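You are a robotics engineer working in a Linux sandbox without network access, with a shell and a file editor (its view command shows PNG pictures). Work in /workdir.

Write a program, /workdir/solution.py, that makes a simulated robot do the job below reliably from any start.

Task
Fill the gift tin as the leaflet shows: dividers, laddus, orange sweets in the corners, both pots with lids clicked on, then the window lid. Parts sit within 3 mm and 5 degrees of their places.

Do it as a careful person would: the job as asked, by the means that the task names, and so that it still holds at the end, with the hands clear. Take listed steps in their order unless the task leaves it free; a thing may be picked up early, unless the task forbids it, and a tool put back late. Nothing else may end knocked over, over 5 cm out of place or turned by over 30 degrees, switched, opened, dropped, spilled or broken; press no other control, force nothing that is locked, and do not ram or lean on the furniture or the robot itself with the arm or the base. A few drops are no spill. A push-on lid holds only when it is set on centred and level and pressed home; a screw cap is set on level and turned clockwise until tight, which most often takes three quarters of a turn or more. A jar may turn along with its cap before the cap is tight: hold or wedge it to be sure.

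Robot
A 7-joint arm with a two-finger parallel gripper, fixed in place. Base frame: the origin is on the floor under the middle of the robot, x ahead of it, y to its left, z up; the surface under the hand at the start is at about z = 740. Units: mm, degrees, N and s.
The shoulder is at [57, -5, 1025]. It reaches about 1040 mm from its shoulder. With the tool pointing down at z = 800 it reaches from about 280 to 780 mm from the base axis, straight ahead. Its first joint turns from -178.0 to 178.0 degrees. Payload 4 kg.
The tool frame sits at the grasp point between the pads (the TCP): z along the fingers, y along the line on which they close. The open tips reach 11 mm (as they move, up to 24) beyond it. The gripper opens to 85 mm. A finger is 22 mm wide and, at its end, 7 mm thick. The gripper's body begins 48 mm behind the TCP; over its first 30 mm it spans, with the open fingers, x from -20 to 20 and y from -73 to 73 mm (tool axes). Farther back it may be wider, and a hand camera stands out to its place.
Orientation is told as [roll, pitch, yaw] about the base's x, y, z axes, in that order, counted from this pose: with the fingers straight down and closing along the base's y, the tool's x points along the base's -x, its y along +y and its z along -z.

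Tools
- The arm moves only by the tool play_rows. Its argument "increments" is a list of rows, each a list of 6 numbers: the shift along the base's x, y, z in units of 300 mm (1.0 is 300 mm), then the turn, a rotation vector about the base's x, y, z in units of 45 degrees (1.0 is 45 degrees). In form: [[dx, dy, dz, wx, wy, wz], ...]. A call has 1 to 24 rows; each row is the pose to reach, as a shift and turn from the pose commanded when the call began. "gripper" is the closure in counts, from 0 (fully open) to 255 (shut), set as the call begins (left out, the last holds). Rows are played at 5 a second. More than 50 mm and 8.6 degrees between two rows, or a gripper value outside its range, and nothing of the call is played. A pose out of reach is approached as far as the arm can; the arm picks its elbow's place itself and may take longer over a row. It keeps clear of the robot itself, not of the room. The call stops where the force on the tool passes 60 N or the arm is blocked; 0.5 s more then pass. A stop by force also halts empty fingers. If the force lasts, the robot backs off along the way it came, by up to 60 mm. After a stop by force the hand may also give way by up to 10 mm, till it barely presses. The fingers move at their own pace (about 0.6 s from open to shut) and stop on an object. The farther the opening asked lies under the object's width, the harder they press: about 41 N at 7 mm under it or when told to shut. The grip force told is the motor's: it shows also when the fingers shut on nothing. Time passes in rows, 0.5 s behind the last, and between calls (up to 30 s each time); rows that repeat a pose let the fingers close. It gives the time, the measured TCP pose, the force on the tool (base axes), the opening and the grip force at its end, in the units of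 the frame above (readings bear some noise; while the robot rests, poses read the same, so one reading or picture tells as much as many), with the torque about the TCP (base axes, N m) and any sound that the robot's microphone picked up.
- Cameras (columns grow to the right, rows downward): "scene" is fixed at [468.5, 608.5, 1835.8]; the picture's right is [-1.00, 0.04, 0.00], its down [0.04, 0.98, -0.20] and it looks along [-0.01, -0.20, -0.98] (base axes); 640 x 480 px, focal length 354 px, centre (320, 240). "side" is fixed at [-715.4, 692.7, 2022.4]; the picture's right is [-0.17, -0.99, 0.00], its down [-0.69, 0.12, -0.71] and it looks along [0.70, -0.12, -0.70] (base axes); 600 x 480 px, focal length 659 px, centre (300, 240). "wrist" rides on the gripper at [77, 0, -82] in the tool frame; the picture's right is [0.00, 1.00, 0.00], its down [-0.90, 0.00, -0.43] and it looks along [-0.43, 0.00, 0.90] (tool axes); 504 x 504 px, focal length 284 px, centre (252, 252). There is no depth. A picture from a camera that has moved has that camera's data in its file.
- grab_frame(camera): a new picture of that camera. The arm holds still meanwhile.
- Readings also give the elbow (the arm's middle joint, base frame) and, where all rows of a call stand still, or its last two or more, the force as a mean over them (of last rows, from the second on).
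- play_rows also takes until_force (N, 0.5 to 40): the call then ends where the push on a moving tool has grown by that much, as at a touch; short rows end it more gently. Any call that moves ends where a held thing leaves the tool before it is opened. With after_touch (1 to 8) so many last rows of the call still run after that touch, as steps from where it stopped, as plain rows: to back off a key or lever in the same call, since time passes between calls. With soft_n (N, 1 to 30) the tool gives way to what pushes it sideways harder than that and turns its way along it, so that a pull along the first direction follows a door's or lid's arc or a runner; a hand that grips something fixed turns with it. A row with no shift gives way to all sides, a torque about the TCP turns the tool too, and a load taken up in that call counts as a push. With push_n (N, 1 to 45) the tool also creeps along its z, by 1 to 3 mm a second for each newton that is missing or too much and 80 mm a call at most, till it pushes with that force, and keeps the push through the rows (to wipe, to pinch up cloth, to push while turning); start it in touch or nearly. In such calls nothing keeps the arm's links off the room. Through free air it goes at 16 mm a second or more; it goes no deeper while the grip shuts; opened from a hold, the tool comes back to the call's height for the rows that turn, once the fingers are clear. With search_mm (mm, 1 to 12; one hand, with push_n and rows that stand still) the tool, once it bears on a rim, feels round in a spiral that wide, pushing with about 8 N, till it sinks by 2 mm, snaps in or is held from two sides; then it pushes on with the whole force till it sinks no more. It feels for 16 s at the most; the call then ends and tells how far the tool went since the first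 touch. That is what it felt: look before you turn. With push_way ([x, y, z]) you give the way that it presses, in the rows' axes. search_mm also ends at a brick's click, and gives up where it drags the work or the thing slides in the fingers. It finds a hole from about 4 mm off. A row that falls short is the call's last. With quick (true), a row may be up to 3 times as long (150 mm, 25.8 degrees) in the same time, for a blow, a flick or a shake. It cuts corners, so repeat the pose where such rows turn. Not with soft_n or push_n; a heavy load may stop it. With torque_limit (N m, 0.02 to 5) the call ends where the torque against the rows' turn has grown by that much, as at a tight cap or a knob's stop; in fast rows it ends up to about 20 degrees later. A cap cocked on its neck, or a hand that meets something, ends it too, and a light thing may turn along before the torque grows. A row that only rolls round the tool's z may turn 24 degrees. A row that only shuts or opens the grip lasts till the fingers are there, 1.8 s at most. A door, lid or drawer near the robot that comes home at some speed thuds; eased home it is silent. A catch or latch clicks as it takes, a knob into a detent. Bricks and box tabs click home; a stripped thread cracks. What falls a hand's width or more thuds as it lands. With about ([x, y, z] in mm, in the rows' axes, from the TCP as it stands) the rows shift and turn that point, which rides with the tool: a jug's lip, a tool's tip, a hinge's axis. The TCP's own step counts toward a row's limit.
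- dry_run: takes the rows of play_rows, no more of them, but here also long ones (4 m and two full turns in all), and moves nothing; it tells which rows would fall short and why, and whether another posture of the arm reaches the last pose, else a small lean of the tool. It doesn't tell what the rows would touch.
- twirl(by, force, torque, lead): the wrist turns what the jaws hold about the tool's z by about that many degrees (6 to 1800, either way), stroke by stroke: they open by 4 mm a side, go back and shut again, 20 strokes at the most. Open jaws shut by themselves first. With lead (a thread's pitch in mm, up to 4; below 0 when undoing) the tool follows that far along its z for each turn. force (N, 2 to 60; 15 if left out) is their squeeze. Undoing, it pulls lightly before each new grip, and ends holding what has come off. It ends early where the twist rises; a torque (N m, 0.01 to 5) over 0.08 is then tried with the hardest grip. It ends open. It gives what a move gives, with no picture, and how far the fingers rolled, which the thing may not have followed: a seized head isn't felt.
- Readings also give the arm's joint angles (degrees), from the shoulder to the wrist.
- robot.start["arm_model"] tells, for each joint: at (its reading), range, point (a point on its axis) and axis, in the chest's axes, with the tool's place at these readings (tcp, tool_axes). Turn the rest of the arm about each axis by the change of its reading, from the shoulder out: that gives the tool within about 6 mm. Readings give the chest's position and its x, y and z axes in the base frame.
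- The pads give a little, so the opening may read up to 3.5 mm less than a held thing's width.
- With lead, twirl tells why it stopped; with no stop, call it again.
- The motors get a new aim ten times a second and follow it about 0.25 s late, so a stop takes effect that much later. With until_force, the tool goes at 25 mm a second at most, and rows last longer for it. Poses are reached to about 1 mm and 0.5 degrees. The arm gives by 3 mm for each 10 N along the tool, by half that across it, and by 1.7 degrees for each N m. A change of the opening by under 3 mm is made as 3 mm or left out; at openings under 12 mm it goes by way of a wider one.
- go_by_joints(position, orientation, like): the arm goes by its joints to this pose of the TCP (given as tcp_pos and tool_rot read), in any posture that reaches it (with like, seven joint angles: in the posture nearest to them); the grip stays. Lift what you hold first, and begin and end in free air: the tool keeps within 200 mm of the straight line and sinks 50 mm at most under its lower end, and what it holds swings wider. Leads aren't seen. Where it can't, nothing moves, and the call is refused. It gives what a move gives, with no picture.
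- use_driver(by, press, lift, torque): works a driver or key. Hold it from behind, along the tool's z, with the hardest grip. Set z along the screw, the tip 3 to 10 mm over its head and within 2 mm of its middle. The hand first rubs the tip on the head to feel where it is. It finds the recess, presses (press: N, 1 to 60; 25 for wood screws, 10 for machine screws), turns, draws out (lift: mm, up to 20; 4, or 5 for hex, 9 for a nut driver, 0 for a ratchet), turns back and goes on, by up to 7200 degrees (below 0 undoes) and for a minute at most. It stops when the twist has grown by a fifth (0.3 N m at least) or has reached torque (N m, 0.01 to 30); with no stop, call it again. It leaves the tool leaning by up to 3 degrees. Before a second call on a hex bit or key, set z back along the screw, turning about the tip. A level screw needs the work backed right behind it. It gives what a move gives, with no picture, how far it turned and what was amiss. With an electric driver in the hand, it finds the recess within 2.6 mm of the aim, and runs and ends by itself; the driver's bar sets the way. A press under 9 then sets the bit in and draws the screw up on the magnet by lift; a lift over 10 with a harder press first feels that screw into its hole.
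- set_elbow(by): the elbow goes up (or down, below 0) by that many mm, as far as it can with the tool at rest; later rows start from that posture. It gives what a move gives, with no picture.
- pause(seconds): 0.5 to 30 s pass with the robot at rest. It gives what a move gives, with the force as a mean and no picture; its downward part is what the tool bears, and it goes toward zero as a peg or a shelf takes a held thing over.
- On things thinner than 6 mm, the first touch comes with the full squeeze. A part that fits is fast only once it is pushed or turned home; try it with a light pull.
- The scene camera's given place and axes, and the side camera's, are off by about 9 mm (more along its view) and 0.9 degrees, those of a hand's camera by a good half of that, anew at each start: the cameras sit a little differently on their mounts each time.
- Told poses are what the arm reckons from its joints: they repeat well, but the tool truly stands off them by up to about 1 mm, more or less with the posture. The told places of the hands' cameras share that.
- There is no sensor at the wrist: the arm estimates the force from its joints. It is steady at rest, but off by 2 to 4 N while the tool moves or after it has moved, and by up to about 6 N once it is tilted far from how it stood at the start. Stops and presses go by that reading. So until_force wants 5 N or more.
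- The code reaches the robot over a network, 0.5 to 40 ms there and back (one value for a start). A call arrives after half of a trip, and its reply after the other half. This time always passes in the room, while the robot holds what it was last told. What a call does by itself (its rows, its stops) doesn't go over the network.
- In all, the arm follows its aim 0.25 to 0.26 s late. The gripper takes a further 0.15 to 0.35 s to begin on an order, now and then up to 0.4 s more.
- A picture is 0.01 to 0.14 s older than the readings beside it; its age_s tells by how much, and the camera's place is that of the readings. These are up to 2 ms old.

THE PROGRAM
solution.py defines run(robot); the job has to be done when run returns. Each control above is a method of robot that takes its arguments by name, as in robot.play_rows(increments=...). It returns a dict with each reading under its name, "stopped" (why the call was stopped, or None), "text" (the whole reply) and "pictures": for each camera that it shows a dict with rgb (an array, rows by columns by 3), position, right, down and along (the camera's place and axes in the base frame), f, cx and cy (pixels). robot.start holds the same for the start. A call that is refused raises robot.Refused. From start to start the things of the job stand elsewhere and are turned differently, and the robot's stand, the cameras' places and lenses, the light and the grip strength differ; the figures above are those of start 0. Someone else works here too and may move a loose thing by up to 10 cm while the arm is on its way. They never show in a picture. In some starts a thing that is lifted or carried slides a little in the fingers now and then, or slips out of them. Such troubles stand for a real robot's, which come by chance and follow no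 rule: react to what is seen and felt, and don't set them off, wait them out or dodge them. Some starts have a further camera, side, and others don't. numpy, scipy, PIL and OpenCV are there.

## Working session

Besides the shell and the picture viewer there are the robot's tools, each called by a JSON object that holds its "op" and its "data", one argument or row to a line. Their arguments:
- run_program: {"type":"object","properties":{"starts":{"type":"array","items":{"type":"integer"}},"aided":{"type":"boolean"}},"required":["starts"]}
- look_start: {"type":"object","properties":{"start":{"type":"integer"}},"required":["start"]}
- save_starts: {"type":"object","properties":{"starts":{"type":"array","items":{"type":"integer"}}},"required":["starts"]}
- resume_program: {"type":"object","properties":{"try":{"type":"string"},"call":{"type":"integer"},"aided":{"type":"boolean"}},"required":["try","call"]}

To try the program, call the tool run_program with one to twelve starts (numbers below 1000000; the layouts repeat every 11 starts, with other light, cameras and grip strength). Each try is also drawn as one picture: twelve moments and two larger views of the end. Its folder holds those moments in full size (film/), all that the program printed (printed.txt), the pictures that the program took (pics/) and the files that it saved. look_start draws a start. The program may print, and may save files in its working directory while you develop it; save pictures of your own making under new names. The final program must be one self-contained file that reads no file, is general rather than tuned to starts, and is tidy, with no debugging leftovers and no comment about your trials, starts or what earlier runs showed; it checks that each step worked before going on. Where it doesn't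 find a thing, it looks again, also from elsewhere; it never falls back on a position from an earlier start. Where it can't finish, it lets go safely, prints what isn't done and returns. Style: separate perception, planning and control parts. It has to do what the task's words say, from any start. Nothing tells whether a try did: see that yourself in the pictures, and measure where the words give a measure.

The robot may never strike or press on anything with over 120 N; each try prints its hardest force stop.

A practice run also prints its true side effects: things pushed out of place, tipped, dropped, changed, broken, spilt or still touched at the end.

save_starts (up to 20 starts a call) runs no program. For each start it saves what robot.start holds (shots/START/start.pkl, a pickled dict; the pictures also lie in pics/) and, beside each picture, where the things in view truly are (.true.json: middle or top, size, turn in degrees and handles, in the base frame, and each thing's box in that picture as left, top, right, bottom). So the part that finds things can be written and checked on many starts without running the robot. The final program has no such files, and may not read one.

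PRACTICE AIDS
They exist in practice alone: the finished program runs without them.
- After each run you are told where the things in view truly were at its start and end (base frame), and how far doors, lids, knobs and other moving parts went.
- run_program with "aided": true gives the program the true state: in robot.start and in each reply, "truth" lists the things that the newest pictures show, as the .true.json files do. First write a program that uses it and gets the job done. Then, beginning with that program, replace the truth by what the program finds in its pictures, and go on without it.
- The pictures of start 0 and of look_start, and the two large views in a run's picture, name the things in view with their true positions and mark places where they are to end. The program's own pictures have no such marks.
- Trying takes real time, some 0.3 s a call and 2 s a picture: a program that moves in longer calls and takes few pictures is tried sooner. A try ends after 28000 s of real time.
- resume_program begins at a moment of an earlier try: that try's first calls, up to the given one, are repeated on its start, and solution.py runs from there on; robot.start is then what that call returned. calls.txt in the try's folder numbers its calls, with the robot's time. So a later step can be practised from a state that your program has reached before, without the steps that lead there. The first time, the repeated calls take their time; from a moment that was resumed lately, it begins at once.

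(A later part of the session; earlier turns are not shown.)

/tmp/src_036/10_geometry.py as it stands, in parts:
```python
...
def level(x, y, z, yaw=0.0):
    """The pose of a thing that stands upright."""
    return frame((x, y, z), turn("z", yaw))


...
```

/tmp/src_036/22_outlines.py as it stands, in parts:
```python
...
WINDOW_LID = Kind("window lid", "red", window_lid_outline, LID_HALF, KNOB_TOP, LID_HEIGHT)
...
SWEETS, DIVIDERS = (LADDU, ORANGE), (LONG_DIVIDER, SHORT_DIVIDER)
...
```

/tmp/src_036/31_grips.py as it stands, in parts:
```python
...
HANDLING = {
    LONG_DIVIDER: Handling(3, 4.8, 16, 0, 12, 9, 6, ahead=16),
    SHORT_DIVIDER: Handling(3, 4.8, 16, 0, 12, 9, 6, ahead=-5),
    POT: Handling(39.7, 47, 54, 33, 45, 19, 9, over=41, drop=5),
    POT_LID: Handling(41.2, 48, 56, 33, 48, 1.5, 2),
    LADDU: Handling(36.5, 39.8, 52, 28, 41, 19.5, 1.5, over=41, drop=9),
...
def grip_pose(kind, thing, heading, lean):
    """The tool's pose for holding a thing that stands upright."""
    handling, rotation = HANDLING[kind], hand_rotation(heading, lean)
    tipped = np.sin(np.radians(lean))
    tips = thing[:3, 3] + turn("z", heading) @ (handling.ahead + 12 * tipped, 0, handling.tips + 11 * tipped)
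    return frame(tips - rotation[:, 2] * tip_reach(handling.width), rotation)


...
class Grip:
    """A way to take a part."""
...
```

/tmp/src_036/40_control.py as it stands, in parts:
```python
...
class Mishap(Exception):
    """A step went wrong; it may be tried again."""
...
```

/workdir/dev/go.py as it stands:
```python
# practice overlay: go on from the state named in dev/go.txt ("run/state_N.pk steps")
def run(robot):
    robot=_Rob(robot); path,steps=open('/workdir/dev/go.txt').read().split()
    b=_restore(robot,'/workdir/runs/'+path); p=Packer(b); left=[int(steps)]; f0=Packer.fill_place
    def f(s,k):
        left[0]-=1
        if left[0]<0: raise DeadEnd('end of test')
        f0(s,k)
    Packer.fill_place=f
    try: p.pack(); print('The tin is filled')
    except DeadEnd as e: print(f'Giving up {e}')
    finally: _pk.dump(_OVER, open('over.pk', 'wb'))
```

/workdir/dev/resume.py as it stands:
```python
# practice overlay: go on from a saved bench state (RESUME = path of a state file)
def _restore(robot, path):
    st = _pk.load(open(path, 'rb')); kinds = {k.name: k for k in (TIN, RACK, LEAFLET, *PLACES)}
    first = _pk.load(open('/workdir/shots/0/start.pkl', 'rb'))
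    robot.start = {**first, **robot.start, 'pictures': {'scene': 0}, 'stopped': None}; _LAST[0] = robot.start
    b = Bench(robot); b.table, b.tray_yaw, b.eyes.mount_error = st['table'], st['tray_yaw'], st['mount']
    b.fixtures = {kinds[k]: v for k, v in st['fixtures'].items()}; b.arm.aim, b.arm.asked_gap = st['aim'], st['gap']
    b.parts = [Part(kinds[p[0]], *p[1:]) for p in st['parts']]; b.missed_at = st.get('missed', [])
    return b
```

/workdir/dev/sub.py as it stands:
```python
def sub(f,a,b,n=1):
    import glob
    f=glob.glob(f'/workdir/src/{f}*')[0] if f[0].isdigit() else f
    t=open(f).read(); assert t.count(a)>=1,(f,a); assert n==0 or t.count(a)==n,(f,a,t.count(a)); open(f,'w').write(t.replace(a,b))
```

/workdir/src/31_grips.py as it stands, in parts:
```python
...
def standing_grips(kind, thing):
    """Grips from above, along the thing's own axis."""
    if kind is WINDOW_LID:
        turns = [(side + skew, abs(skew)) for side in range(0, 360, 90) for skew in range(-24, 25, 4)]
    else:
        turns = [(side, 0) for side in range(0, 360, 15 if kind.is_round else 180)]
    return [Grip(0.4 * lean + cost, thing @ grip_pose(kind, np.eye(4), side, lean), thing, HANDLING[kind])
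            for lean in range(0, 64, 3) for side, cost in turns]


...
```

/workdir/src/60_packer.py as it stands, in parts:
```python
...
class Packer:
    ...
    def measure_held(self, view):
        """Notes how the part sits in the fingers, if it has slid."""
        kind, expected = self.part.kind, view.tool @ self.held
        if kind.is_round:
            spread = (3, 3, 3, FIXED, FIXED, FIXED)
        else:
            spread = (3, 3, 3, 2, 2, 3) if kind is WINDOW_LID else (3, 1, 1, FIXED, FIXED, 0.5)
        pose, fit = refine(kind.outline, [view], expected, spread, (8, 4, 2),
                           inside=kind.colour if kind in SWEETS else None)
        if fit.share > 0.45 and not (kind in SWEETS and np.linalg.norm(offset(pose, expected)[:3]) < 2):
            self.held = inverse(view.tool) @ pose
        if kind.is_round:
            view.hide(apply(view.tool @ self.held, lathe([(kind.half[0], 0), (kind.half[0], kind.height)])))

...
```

```bash
cd /workdir; cat src/00_header.py src/10_geometry.py src/20_parts.py src/40_control.py
```

```text
"""Fills the gift tin as its leaflet shows, with a 7-joint arm, a parallel gripper and cameras.

Lengths are in mm, angles in degrees and forces in N; poses are 4 x 4 matrices in the base frame.
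"""

import itertools
import re
from contextlib import suppress
from dataclasses import dataclass, replace
from functools import cache, cached_property, partial

import cv2
import numpy as np
from scipy.optimize import least_squares
from scipy.spatial.transform import Rotation

# ----------------------------------------------------------------------------------------------
# Geometry
# ----------------------------------------------------------------------------------------------

X_AXIS, Y_AXIS, UP = np.eye(3)
TOOL_DOWN = np.diag([-1.0, 1.0, -1.0])


def turn(axis, degrees):
    return Rotation.from_euler(axis, degrees, degrees=True).as_matrix()


def frame(position=(0, 0, 0), rotation=None):
    """A 4 x 4 pose."""
    pose = np.eye(4)
    pose[:3, 3] = position
    if rotation is not None:
        pose[:3, :3] = rotation
    return pose


def level(x, y, z, yaw=0.0):
    """The pose of a thing that stands upright."""
    return frame((x, y, z), turn("z", yaw))


def nudge(vector):
    """A pose from a shift (mm) and a rotation vector (degrees)."""
    return frame(vector[:3], Rotation.from_rotvec(vector[3:6], degrees=True).as_matrix())


def inverse(pose):
    return frame(-pose[:3, :3].T @ pose[:3, 3], pose[:3, :3].T)


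def apply(pose, points):
    return np.asarray(points, float) @ pose[:3, :3].T + pose[:3, 3]


def shifted(pose, by):
    return frame(pose[:3, 3] + by, pose[:3, :3])


def raised(pose, height):
    return shifted(pose, UP * height)


def offset(start, goal):
    """Shift and rotation vector, in base axes, that lead from one pose to another."""
    spin = Rotation.from_matrix(goal[:3, :3] @ start[:3, :3].T).as_rotvec(degrees=True)
    return np.r_[goal[:3, 3] - start[:3, 3], spin]


def moved(pose, way):
    """The pose after a shift and a turn, both in base axes."""
    return frame(pose[:3, 3] + way[:3], nudge(way)[:3, :3] @ pose[:3, :3])


def wrap(angle, period=360.0):
    return (angle + period / 2) % period - period / 2


def bearing_of(vector):
    return np.degrees(np.arctan2(vector[1], vector[0]))


def yaw_of(pose):
    """Heading of a thing or of the tool, read from its y axis."""
    return wrap(bearing_of(pose[:3, 1]) - 90)


def tilt_of(pose):
    return np.degrees(np.arccos(np.clip(pose[2, 2], -1, 1)))


def apart(a, b):
    """Horizontal distance of two poses."""
    return np.linalg.norm(a[:2, 3] - b[:2, 3])


def unit(vectors):
    vectors = np.asarray(vectors, float)
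    return vectors / np.maximum(np.linalg.norm(vectors, axis=-1, keepdims=True), 1e-9)


def box_corners(xs, ys, zs):
    return np.array(list(itertools.product(xs, ys, zs)), float)


# ----------------------------------------------------------------------------------------------
# Sizes of the gripper and of the parts
# ----------------------------------------------------------------------------------------------

OPEN_GAP = 85.2
CAMERA_MOUNT = frame((76.9, 0, -81.5), turn("y", -25.5) @ turn("z", 90))

# A thing's frame stands in the middle of its foot, x along its length. Pairs are half sizes.
TABLE_HEIGHT = 740.0
TIN_INSIDE, TIN_OUTSIDE, RIM_HEIGHT, TIN_FLOOR, CELL_PITCH = (102.0, 76.55), (104.95, 79.5), 32.8, 9.6, 51.0
FRAME_HALF, FRAME_HEIGHT = (124.64, 99.15), 12.2
RACK_HALF, RACK_HEIGHT, RACK_FLOOR, RACK_SLOTS = (50.2, 65.9), 18.8, 12.0, (-54, -27, 0, 27, 54)
LID_HALF, LID_HEIGHT, WINDOW_HALF, RIBBON_HALF = (109.57, 83.98), 36.6, (88.39, 62.74), 7.17
BOW_HALF, BOW_TOP, KNOB_TOP = (45.0, 9.0), 43.5, 55.0
WINDOW_BARS = [box_corners(xs, ys, (LID_HEIGHT - 2, LID_HEIGHT)) for side in np.array([[1], [-1]]) for xs, ys in (
    (side * (WINDOW_HALF[0], LID_HALF[0]), (-LID_HALF[1], LID_HALF[1])),
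    ((-LID_HALF[0], LID_HALF[0]), side * (WINDOW_HALF[1], LID_HALF[1])),
    (side * (0, RIBBON_HALF), (-LID_HALF[1], LID_HALF[1])))]
LEAFLET_HALF, LEAFLET_DEPTH, LEAFLET_HEIGHT = 210.0, 150.0, 257.0
LEAFLET_FACE = box_corners((-LEAFLET_HALF, LEAFLET_HALF), (0, 1), [0]) @ [X_AXIS, (0, LEAFLET_DEPTH, LEAFLET_HEIGHT), UP]
DIVIDER_THICKNESS, DIVIDER_HEIGHT, TRAY_FLOOR = 3.0, 20.0, 4.0


def lies_in(tin, pose):
    return bool(np.all(np.abs((inverse(tin) @ pose)[:2, 3]) < TIN_OUTSIDE))


def tip_reach(gap):
    """How far the finger tips stand beyond the TCP at this opening."""
    return float(np.interp(gap, (8.4, 25.1, 45.2, 65.4, OPEN_GAP), (24.2, 23.8, 21.7, 17.7, 11.2)))


def gripper_solids(gap):
    """Convex pieces, in the tool frame, that together enclose the fingers and the palm."""
    tip, solids = tip_reach(gap), [box_corners((-38, 20), (-38, 38), (-78, -49))]
    for side in (-1, 1):
        solids.append(box_corners((-11, 11), side * (gap / 2 + np.array([0, 7.0])), (tip - 38, tip)))
        knuckle = box_corners((-14, 14), side * (gap / 2 + np.array([1, 21.0])), [tip - 36])
        back = box_corners((-8, 8), side * (gap / 2 + np.array([7, 11.0])), [tip - 6])
        root = box_corners((-19, 19), side * np.array([8.0, 50 + gap / 4]), [-72])
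        solids += [np.vstack([back, knuckle]), np.vstack([knuckle, root])]
    return solids


# ----------------------------------------------------------------------------------------------
# Control
# ----------------------------------------------------------------------------------------------

ROW_UNITS, ROWS_PER_CALL, ROW_TURN = np.repeat([300.0, 45.0], 3), 24, 8.0
DOWN, GIVE_PER_NEWTON = [0.0, 0.0, -1.0], 0.3


class Mishap(Exception):
    """A step went wrong; it may be tried again."""


class DeadEnd(Exception):
    """The job can't be finished."""


class Arm:
    """The robot's moves and its latest readings."""

    def __init__(self, robot):
        self.robot = robot
        self.asked_gap = OPEN_GAP
        self.clicks = 0
        self._note(robot.start)
        self.aim = self.pose

    def _note(self, reply):
        rotation = Rotation.from_euler("xyz", reply["tool_rot"], degrees=True).as_matrix()
        self.pose = frame(reply["tcp_pos"], rotation @ TOOL_DOWN)
        self.joints, self.gap = reply["joint angles"], reply["finger_gap"]
        self.force, self.stopped = np.array(reply["contact_force"]), reply["stopped"]
        self.clicks += bool(re.search(r"heard:.*(snap|click)", reply["text"]))

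    def _play(self, poses, **options):
        """Plays rows. They count from the commanded pose, of which aim is the running estimate."""
        rows = [(offset(self.aim, pose) / ROW_UNITS).tolist() for pose in poses]
        closure = int(np.clip(round(255 * (1 - self.asked_gap / OPEN_GAP)), 0, 255))
        try:
            self._note(self.robot.play_rows(increments=rows, gripper=closure, **options))
        except self.robot.Refused as refusal:
            raise Mishap(f"a move was refused ({refusal})") from refusal
        miss = offset(poses[-1], self.pose)
        self.aim = moved(poses[-1], np.where(np.abs(miss) < 1.3, 0.3 * miss, miss))

    def _follow(self, waypoints, step, **options):
        while waypoints:
            poses = []
            for start, goal in itertools.pairwise([self.aim] + waypoints):
                way = offset(start, goal)
                count = int(max(np.linalg.norm(way[:3]) / step, np.linalg.norm(way[3:]) / min(ROW_TURN, step))) + 1
                poses += [moved(start, way * (i + 1) / count) for i in range(count)]
            self._play(poses[:ROWS_PER_CALL], **options)
            waypoints = [] if self.stopped else poses[ROWS_PER_CALL:]
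            if waypoints and self.misses(poses[ROWS_PER_CALL - 1]) > 15:
                raise Mishap("the arm fell behind its way")

    def misses(self, pose):
        return np.abs(offset(self.pose, pose)).max()

    def move(self, waypoints, step=45.0, gap=None):
        """Goes through the waypoints in free air, in rows of at most step mm."""
        self.asked_gap = self.asked_gap if gap is None else gap
        for way in (waypoints, waypoints[-1:]):
            self._follow(way, step)
            if self.stopped:
                raise Mishap(self.stopped)
            if self.misses(waypoints[-1]) < 2:
                return
        if self.misses(waypoints[-1]) > 6:
            raise Mishap("the arm fell short of its goal")

    @property
    def wound_up(self):
        """Whether the elbow hangs far to one side or the wrist has turned over."""
        return max(abs(self.joints[2]), abs(self.joints[4])) > 75

    def swing(self, pose, wrist_bend):
        """Goes by the joints to a pose in free air, with the elbow up; stays put if there is no way."""
        orientation = Rotation.from_matrix(pose[:3, :3] @ TOOL_DOWN).as_euler("xyz", degrees=True)
        posture = [float(bearing_of(pose[:3, 3])), 15, 0, 100, 0, wrist_bend, 0]
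        with suppress(self.robot.Refused):
            self._note(self.robot.go_by_joints(position=pose[:3, 3].tolist(), orientation=orientation.tolist(), like=posture))
            self.aim = self.pose

    def rest(self, seconds=0.5):
        self._note(self.robot.pause(seconds=seconds))

    def grip(self, gap):
        """Sets the opening and waits for the fingers."""
        self.asked_gap = gap
        self._play([self.aim] * 3)

    def feel(self, goal, force=6.0, step=1.5):
        """Creeps toward the goal till it touches something; tells how far above the goal it ends."""
        self._follow([goal], step, until_force=force)
        return self.pose[2, 3] - goal[2, 3]

    def wiggle(self, goal, radius):
        """Sinks to the goal in two small circles, so that a part that bears on an edge slips past it."""
        above = self.aim[2, 3] - goal[2, 3]
        poses = [moved(goal, np.r_[turn("z", 45 * row)[:2, 0] * radius, above * max(1 - row / 8, 0),
                                   0, 0, 0.3 * radius * np.sin(row * np.pi / 8)]) for row in range(1, 17)]
        self._play(poses + [goal])
        if self.stopped:
            raise Mishap(self.stopped)
        self.aim = goal

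    def press(self, force):
        """Pushes straight down; the arm's sideways give is made up for afterwards."""
        start = self.pose
        self._play([self.aim] * 6, push_n=force, push_way=DOWN)
        self._play([shifted(self.aim, offset(self.pose, start)[:3] * (1, 1, 0))] * 3, push_n=force, push_way=DOWN)

    def back_off(self, height):
        """Takes a push off and rises by that height."""
        goal = raised(self.pose, height)
        for _ in range(5):
            self._follow([raised(goal, GIVE_PER_NEWTON * max(self.force[2] - 3, 0))], 5)
            if self.pose[2, 3] > goal[2, 3] - 1:
                return
```

```bash
cd /workdir; awk '/===== window lid/{c++} c>=1' runs/037_start70/log.txt | grep -v "^   fit\|^   \.fit" | cut -c1-190 | head -60; grep -n "=====" runs/037_start70/log.txt | tail -8
```

```text
===== window lid 0 t=1095
   #598 n=3 z=856.0 e[0.0 -0.6 -0.4 0.1 -0.1 0.1] F[0 0 0] gap 85.3/85 g0 q[48 40 -9 90 10 35 -7] 
   picture 102 wrist call#600 by fill_place inspect look
   #601 n=10 z=861.5 e[-0.3 0.3 0.4 -0.3 0.0 0.2] F[0 0 1] gap 85.3/85 g0 q[38 86 -63 30 17 34 57] 
   picture 103 wrist call#603 by f fill_place approach
  forget window lid [506.9 813.0 740.1]
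!! #603 v103 Window lid: it isn't where it was seen.
===== window lid 0 t=1101
  search window lid [507 813 740]
   #604 n=8 z=920.8 e[0.2 0.2 -0.1 -0.1 0.2 -0.2] F[2 1 0] gap 85.3/85 g0 q[57 65 -17 28 18 60 -5] 
   picture 104 wrist call#606 by search scan look
   #607 n=1 z=910.8 e[0.3 0.0 0.4 -0.1 0.0 -0.2] F[2 1 0] gap 85.3/85 g0 q[56 62 -21 41 25 46 -11] 
   picture 105 wrist call#609 by search examine look
   #610 n=3 z=891.9 e[0.2 0.2 0.1 0.0 0.2 -0.1] F[0 0 0] gap 85.3/85 g0 q[54 69 -20 34 26 36 -10] 
   picture 106 wrist call#612 by search examine look
   #613 n=3 z=911.4 e[0.3 -0.1 1.0 0.2 0.0 0.2] F[0 -1 0] gap 85.3/85 g0 q[48 62 -20 41 23 45 -9] 
   picture 107 wrist call#615 by search examine look
  examine window lid v105 [572.7 840.0 758.5] tilt 0 x 4 up 0 tumbled False TRUTH kesari sweet [432.0, 610.0, 768.0] d[-140.7 -230.0 9.5] yaw -171.0 tilt 0
   #616 n=8 z=855.5 e[-0.5 -0.7 -0.9 0.0 -0.3 0.4] F[0 -1 0] gap 85.3/85 g0 q[41 41 -20 90 23 37 -18] 
   picture 108 wrist call#618 by fill_place inspect look
   #619 n=11 z=860.6 e[-0.1 0.1 0.2 -0.3 -0.2 0.0] F[1 1 1] gap 85.3/85 g0 q[45 83 -43 32 35 12 11] 
   picture 109 wrist call#621 by f fill_place approach
  take window lid cost 60.1 at [572.4 839.7 758.5] tilt 0 lean 63 roll 0 twist 11 rise 5.1 gap 50 spin 180 stretch 710 in hand [-32.6 0.0 28.3]
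   #622 n=1 z=850.5 e[-0.6 0.4 0.0 -0.2 -0.2 0.0] F[2 0 1] gap 50.5/50 g0 q[45 84 -43 32 35 11 11] 
   #623 n=16 until=7 z=806.5 e[0.3 -0.2 1.0 0.1 0.0 0.1] F[2 1 3] gap 50.0/50 g0 q[45 88 -46 30 35 9 15] 
   #624 n=3 z=807.3 e[0.2 0.1 1.5 0.5 -0.1 0.3] F[2 1 6] gap 29.7/0 g29 q[45 88 -47 30 36 8 16] 
   #625 n=5 z=870.9 e[0.4 -0.3 -2.0 -0.3 0.3 -0.2] F[1 0 -2] gap 21.9/0 g29 q[45 82 -43 32 34 12 12] 
   #626 n=24 z=865.3 e[-0.1 -0.4 -0.2 -0.1 0.0 -0.3] F[2 0 -2] gap 21.9/0 g29 q[104 60 48 110 -54 -20 -10] 
   #627 n=1 z=863.7 e[0.2 -0.3 -0.6 -0.1 0.0 -0.3] F[2 0 -1] gap 21.9/0 g29 q[104 60 47 110 -54 -20 -10] 
   picture 110 wrist call#629 by fill_place transfer set_in
   TRUTH held nut powder pot [433.0, 540.0, 766.0] d[-16.7 19.8 -57.9] yaw -44.0 tilt 0
   #630 n=1 z=862.3 e[0.1 -0.2 0.0 -0.1 0.0 -0.3] F[2 0 -2] gap 21.9/0 g28 q[104 60 47 110 -54 -20 -10] 
   #631 n=5 until=6 z=856.4 e[1.0 0.5 6.1 0.1 0.0 0.2] F[2 -1 0] gap 21.9/0 g29 q[103 60 45 110 -52 -22 -12] stopped in row 5: touch
   #632 n=17 z=855.8 e[-0.1 0.5 2.4 0.4 -0.2 -0.1] F[2 -1 2] gap 21.9/0 g29 q[103 60 46 110 -52 -22 -12] 
   #633 n=17 z=854.7 e[-0.1 0.4 1.9 0.3 -0.3 0.0] F[2 -2 3] gap 21.9/0 g29 q[103 60 45 110 -52 -23 -12] 
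   #634 n=17 z=854.4 e[0.4 0.5 2.7 0.5 -0.5 0.0] F[2 -1 4] gap 21.9/0 g29 q[103 60 45 111 -52 -23 -12] 
   #635 n=17 z=854.5 e[0.5 0.7 3.1 0.4 -0.2 0.0] F[3 0 3] gap 21.9/0 g28 q[103 60 45 110 -52 -23 -12] 
   #636 n=17 z=853.6 e[0.3 1.6 2.1 0.5 -0.1 0.1] F[3 1 2] gap 21.9/0 g28 q[103 60 45 110 -52 -23 -12] 
   #637 n=17 z=852.4 e[1.1 0.8 1.8 0.4 -0.2 0.0] F[3 2 2] gap 21.9/0 g29 q[102 60 45 110 -52 -23 -12] 
   #638 n=17 z=851.9 e[1.2 1.0 2.5 0.6 -0.3 0.2] F[4 1 2] gap 21.9/0 g29 q[102 60 44 110 -52 -24 -12] 
   #639 n=17 z=851.7 e[2.0 0.9 2.8 0.4 -0.3 0.2] F[4 1 3] gap 21.9/0 g28 q[102 60 44 110 -52 -24 -12] 
   #640 n=17 z=851.5 e[2.1 0.9 2.8 0.6 -0.2 0.1] F[5 1 3] gap 21.9/0 g28 q[102 60 44 110 -52 -24 -12] 
   #641 n=17 z=851.4 e[2.1 0.7 2.9 0.6 -0.1 0.1] F[4 0 4] gap 21.9/0 g29 q[102 60 44 110 -52 -24 -12] 
   #642 n=17 z=851.4 e[1.7 0.6 3.0 0.7 -0.2 0.2] F[3 1 3] gap 21.9/0 g29 q[102 60 44 111 -52 -24 -12] 
   #643 n=17 z=851.0 e[1.8 0.4 2.6 0.5 -0.4 0.0] F[5 0 2] gap 21.9/0 g29 q[102 60 44 110 -52 -24 -12] 
   #644 n=17 z=850.8 e[2.0 0.1 2.8 0.7 -0.3 -0.1] F[5 1 4] gap 21.9/0 g29 q[102 60 44 110 -52 -24 -12] 
   #645 n=17 z=850.8 e[2.0 0.6 3.0 0.6 -0.2 0.0] F[4 1 3] gap 21.9/0 g29 q[102 61 45 110 -52 -23 -13] 
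   #646 n=17 z=850.3 e[2.5 0.9 2.5 0.6 -0.4 0.1] F[5 1 2] gap 21.9/0 g28 q[102 61 44 110 -52 -24 -13] 
   #647 n=17 z=850.2 e[1.7 1.3 2.9 0.7 -0.4 0.1] F[4 1 3] gap 21.9/0 g29 q[102 61 44 110 -52 -24 -13] 
  seat False [1.7 1.3 24.9 0.7 -0.4 0.1]
   #648 n=2 z=854.6 e[-0.7 0.1 -0.7 0.0 0.1 0.1] F[1 0 -2] gap 21.9/0 g29 q[102 60 45 111 -52 -23 -12] 
   #649 n=2 z=873.8 e[0.2 -0.8 0.3 0.1 0.0 0.0] F[2 -1 -3] gap 21.9/0 g29 q[103 58 47 111 -52 -22 -11] 
   #650 n=5 z=863.9 e[0.2 0.1 -0.4 0.0 -0.2 0.0] F[1 -1 -1] gap 21.9/0 g29 q[104 59 46 111 -53 -22 -10] 
   picture 111 wrist call#652 by fill_place transfer set_in
   TRUTH held nut powder pot [431.0, 539.0, 766.0] d[-18.8 18.3 -58.2] yaw -44.0 tilt 0
   #653 n=1 z=862.6 e[0.2 0.3 0.3 0.0 -0.2 0.1] F[1 -1 -1] gap 21.9/0 g29 q[104 59 46 111 -53 -22 -11] 
   #654 n=5 until=6 z=852.0 e[0.9 0.1 1.7 0.3 0.1 0.2] F[2 -1 2] gap 21.9/0 g29 q[102 60 44 111 -52 -23 -12] 
   #655 n=17 z=851.0 e[1.5 0.8 2.0 0.4 -0.2 0.0] F[3 0 5] gap 21.9/0 g29 q[102 61 45 110 -52 -23 -12] 
   #656 n=17 z=850.9 e[1.5 0.8 2.9 0.6 -0.3 0.0] F[4 1 4] gap 21.9/0 g29 q[102 61 44 110 -52 -24 -12] 
   #657 n=17 z=850.6 e[1.8 1.1 2.7 0.5 -0.2 0.0] F[4 2 4] gap 21.9/0 g29 q[102 61 44 110 -52 -24 -12] 
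1095:===== orange sweet 2 t=1038
1130:===== orange sweet 3 t=1066
1165:===== window lid 0 t=1095
1196:===== window lid 0 t=1101
1323:===== window lid 0 t=1343
1433:===== orange sweet 0 t=1383
1517:===== orange sweet 0 t=1458
1549:===== window lid 0 t=1496
```

```bash
cd /workdir; python - <<'E'
exec(open('dev/sub.py').read())
sub('31','''    """Grips from above, along the thing's own axis."""
    if kind is WINDOW_LID:
        turns = [(side + skew, abs(skew)) for side in range(0, 360, 90) for skew in range(-24, 25, 4)]
    else:
        turns = [(side, 0) for side in range(0, 360, 15 if kind.is_round else 180)]
    return [Grip(0.4 * lean + cost, thing @ grip_pose(kind, np.eye(4), side, lean), thing, HANDLING[kind])
            for lean in range(0, 64, 3) for side, cost in turns]
''','''    """Grips from above. The window lid may be taken askew: its knob then turns into line with the pads."""
    sides = range(0, 360, 90 if kind is WINDOW_LID else 15 if kind.is_round else 180)
    turned = {skew: thing @ level(0, 0, 0, skew) for skew in (range(-24, 25, 4) if kind is WINDOW_LID else [0])}
    return [Grip(0.4 * lean + abs(skew), pose @ grip_pose(kind, np.eye(4), side, lean), pose, HANDLING[kind])
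            for lean in range(0, 64, 3) for side in sides for skew, pose in turned.items()]
''')
sub('60','''        if fit.share > 0.45 and not (kind in SWEETS''','''        if fit.share <= 0.45 and kind is WINDOW_LID:
            raise Mishap("it hangs askew in the fingers")
        if fit.share > 0.45 and not (kind in SWEETS''')
E
echo "037_start70/state_603.pk 6" > dev/go.txt; dev/build.sh dev/debug.py dev/resume.py dev/go.py; cat dev/build.sh; sed -n 598,606p runs/037_start70/calls.txt
```

```text
#!/bin/bash
# build.sh [extra files...]: solution.py = src/* + extras
cd /workdir
python - "$@" <<'P'
import glob,sys
parts=[open(f).read().rstrip('\n') for f in sorted(glob.glob('src/*.py'))+sys.argv[1:]]
text=parts[0]+'\n\n'+'\n\n\n'.join(parts[1:])+'\n'
open('solution.py','w').write(text); compile(text,'solution.py','exec')
P
598 1096.1 s play_rows
599 1097.1 s pause
600 1097.1 s grab_frame
601 1100.0 s play_rows
602 1101.0 s pause
603 1101.0 s grab_frame
604 1103.3 s play_rows
605 1104.3 s pause
606 1104.3 s grab_frame
```

{"op": "resume_program", "data": {
  "try": "037_start70",
  "call": 603,
  "aided": true
}}

```text
start 70: the program ran to its end; ended at 1170 s after 42 calls; force stops 0; side effects: none; picture: runs/038_start70/film.png
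truly, at the start (base frame, mm): long divider middle [559.0, 402.0, 762.0], turned 45.0 degrees; long divider middle [578.0, 383.0, 762.0], turned 45.0 degrees; short divider middle [597.0, 364.0, 762.0], turned 45.0 degrees; short divider middle [617.0, 345.0, 762.0], turned 45.0 degrees; short divider middle [636.0, 326.0, 762.0], turned 45.0 degrees; rava laddu middle [45.0, 689.0, 762.0], turned -43.0 degrees; rava laddu middle [95.0, 644.0, 762.0], turned -43.0 degrees; rava laddu middle [144.0, 598.0, 762.0], turned -43.0 degrees; rava laddu middle [193.0, 553.0, 762.0], turned -43.0 degrees; rava laddu middle [91.0, 739.0, 762.0], turned -43.0 degrees; rava laddu middle [141.0, 694.0, 762.0], turned -43.0 degrees; kesari sweet middle [190.0, 648.0, 762.0], turned -43.0 degrees; kesari sweet middle [239.0, 603.0, 762.0], turned -43.0 degrees; kesari sweet middle [137.0, 789.0, 762.0], turned -43.0 degrees; kesari sweet middle [187.0, 744.0, 762.0], turned -43.0 degrees; nut powder pot middle [236.0, 699.0, 760.0], turned -43.0 degrees
truly, at the end (base frame, mm): long divider middle [468.0, 539.0, 760.0], turned 135.0 degrees; long divider middle [431.0, 502.0, 760.0], turned 135.0 degrees; short divider middle [486.0, 485.0, 760.0], turned 45.0 degrees; short divider middle [414.0, 556.0, 760.0], turned 45.0 degrees; short divider middle [450.0, 520.0, 760.0], turned 45.0 degrees; rava laddu middle [432.0, 466.0, 768.0], turned -45.0 degrees; rava laddu middle [503.0, 537.0, 768.0], turned -45.0 degrees; rava laddu middle [395.0, 575.0, 768.0], turned -43.0 degrees; rava laddu middle [504.0, 465.0, 768.0], turned -44.0 degrees; rava laddu middle [396.0, 502.0, 768.0], turned -89.0 degrees; rava laddu middle [468.0, 574.0, 768.0], turned -45.0 degrees;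 kesari sweet middle [468.0, 429.0, 768.0], turned -46.0 degrees; kesari sweet middle [539.0, 501.0, 768.0], turned -44.0 degrees; kesari sweet middle [359.0, 537.0, 768.0], turned -47.0 degrees; kesari sweet middle [433.0, 610.0, 768.0], turned -172.0 degrees; nut powder pot middle [433.0, 539.0, 766.0], turned -44.0 degrees
#42 v9 The tin is filled
```

```bash
cd /workdir; ls runs | tail -3; grep -v "^   \.fit" runs/038_start70/log.txt | cut -c1-190 | grep -v "fit laddu\|fit orange\|fit pot" | head -70
```

```text
037_start70
037_start71
038_start70
===== window lid 0 t=1099
  search window lid [507 813 740]
   #1 n=8 z=921.5 e[0.0 -0.6 0.6 -0.1 -0.2 0.0] F[0 -1 -1] gap 85.3/85 g0 q[57 65 -17 29 18 60 -5] 
   picture 1 wrist call#3 by search scan look
   fit window lid v1 x[-1.0 -0.9 0.0 0.0 0.0 -0.3] 178/184 c0.95 at [572.9 840.0 740.1] 3.7
   fit window lid v1 x[0.2 -2.0 -0.8 0.1 -0.4 0.2] 5/16 c0.00 at [451.1 522.3 757.5] 135.2
   #4 n=1 z=909.9 e[0.4 -0.1 -0.5 0.1 -0.1 -0.3] F[1 1 -1] gap 85.3/85 g0 q[56 62 -22 41 26 46 -11] 
   picture 2 wrist call#6 by search examine look
   #7 n=3 z=891.7 e[0.9 -0.2 -0.1 0.0 0.2 -0.1] F[1 0 0] gap 85.3/85 g0 q[53 69 -20 34 26 36 -10] 
   picture 3 wrist call#9 by search examine look
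   #10 n=3 z=911.1 e[-0.6 0.1 0.7 0.0 0.2 0.2] F[1 1 0] gap 85.3/85 g0 q[48 62 -21 40 24 46 -10] 
   picture 4 wrist call#12 by search examine look
   fit window lid v4 x[-0.5 -0.3 0.5 0.0 0.0 0.0] 502/545 c0.95 at [573.0 840.0 740.2] 3.6
  examine window lid v2 [573.0 840.0 758.5] tilt 0 x 4 up 0 tumbled False TRUTH kesari sweet [433.0, 610.0, 768.0] d[-140.0 -230.0 9.5] yaw -172.0 tilt 0
   #13 n=8 z=856.5 e[-0.3 0.1 0.1 0.3 -0.3 0.1] F[1 1 0] gap 85.3/85 g0 q[40 41 -21 90 24 37 -18] 
   picture 5 wrist call#15 by fill_place inspect look
   fit rim v5 x[0.0 0.3 0.0 0.0 0.0 0.0] 177/177 c0.00 at [449.6 520.5 740.1] 135.0
   #16 n=11 z=858.9 e[-0.5 -0.4 -1.5 -0.2 0.0 -0.2] F[1 2 0] gap 85.3/85 g0 q[45 83 -43 32 36 11 10] 
   picture 6 wrist call#18 by f fill_place approach
   fit window lid v6 x[-0.5 -0.4 0.0 0.0 0.0 0.0] 67/71 c0.91 at [572.5 839.6 740.2] 3.5
  take window lid cost 59.8 at [572.5 839.6 758.5] tilt 0 lean 63 roll 0 twist 11 rise 5.1 gap 50 spin 180 stretch 710 in hand [-32.6 0.0 28.3]
   #19 n=1 z=851.2 e[-0.1 0.4 0.7 -0.1 0.0 -0.1] F[2 1 1] gap 50.5/50 g0 q[45 84 -44 32 36 11 11] 
   #20 n=16 until=7 z=806.5 e[0.5 0.5 1.0 0.0 0.0 -0.1] F[1 1 1] gap 50.5/50 g0 q[45 88 -46 30 36 9 14] 
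   #21 n=3 z=809.6 e[0.7 -0.2 3.8 0.1 -0.1 0.2] F[2 0 3] gap 21.9/0 g29 q[45 88 -47 30 36 9 15] 
   #22 n=5 z=872.8 e[0.7 -0.3 -2.0 -0.2 0.2 0.0] F[1 0 -2] gap 21.9/0 g29 q[45 82 -44 32 34 13 12] 
   #23 n=24 z=867.2 e[-0.2 0.0 -0.7 0.0 0.2 0.0] F[2 0 -1] gap 21.9/0 g28 q[67 47 11 122 -12 -50 -6] 
   #24 n=1 z=866.5 e[0.0 0.0 -0.2 0.0 0.2 0.0] F[2 0 -1] gap 21.9/0 g29 q[67 47 11 122 -12 -50 -6] 
   picture 7 wrist call#26 by fill_place transfer set_in
   TRUTH held nut powder pot [433.0, 540.0, 766.0] d[-16.4 19.5 -58.1] yaw -44.0 tilt 0
   fit window lid v7 x[0.0 3.0 0.1 0.1 0.0 1.2] 105/118 c0.94 at [451.5 522.7 797.2] -43.8
   #27 n=1 z=864.6 e[-0.6 0.0 0.0 0.0 -0.4 0.0] F[2 1 -2] gap 21.9/0 g29 q[69 47 12 122 -15 -50 -6] 
   #28 n=5 until=6 z=852.1 e[0.3 0.0 -0.5 0.0 -0.4 -0.1] F[2 0 -2] gap 21.9/0 g28 q[68 49 11 122 -15 -52 -6] 
   #29 n=17 z=849.0 e[0.5 0.1 -0.1 -0.1 0.3 -0.1] F[2 0 -2] gap 21.9/0 g28 q[68 49 11 122 -14 -52 -6] 
   #30 n=17 z=846.3 e[0.3 0.4 0.3 -0.1 0.3 -0.1] F[1 -1 -2] gap 21.9/0 g29 q[68 50 11 122 -14 -52 -6] 
   #31 n=17 z=843.2 e[-0.1 -0.2 -0.1 -0.2 0.4 0.0] F[1 0 -2] gap 21.9/0 g29 q[68 50 11 122 -14 -52 -6] 
   #32 n=17 z=839.9 e[0.2 0.1 -0.3 -0.2 -0.1 -0.1] F[1 -1 -2] gap 21.9/0 g28 q[68 51 11 122 -15 -53 -6] 
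   #33 n=17 z=837.0 e[-0.2 -0.2 0.1 -0.3 0.0 -0.3] F[1 -1 -1] gap 21.9/0 g29 q[68 51 10 122 -15 -53 -6] 
   #34 n=9 until=6.0 z=827.4 e[0.6 0.1 3.8 0.0 0.0 -0.1] F[1 0 0] gap 21.9/0 g29 q[68 53 10 121 -15 -55 -7] stopped in row 9: touch
  seat True [0.6 0.1 -0.2 0.0 0.0 -0.1]
   #35 n=3 z=827.4 e[0.4 0.1 0.0 0.0 0.0 -0.1] F[2 0 0] gap 42.4/42 g0 q[68 53 10 121 -15 -55 -7] 
   #36 n=2 z=843.3 e[-0.7 0.0 -0.6 0.0 0.0 -0.1] F[2 0 -1] gap 42.4/42 g0 q[68 50 10 122 -15 -53 -6] 
   #37 n=9 z=909.6 e[0.1 0.2 0.0 0.0 0.0 -0.1] F[1 0 0] gap 85.3/85 g0 q[57 40 7 75 -6 55 4] 
   picture 8 wrist call#39 by settle look_at look
   TRUTH placed short divider [450.0, 520.0, 760.0] d[0.4 -0.5 -25.3] yaw 45.0 tilt 0
   fit window lid v8 x[-0.8 -0.6 0.0 -0.1 0.1 -0.4] 173/180 c0.90 at [450.6 520.3 758.3] 134.5
  sits True window lid 0 [1.0 -0.1 0.0 0.0 -0.1 -0.4]
   #40 n=1 z=896.2 e[-0.3 0.3 -0.1 0.1 0.3 -0.1] F[2 0 0] gap 85.3/85 g0 q[56 36 6 87 -6 41 5] 
   picture 9 wrist call#42 by fill_place look_through look
!! #42 v9 The tin is filled
```

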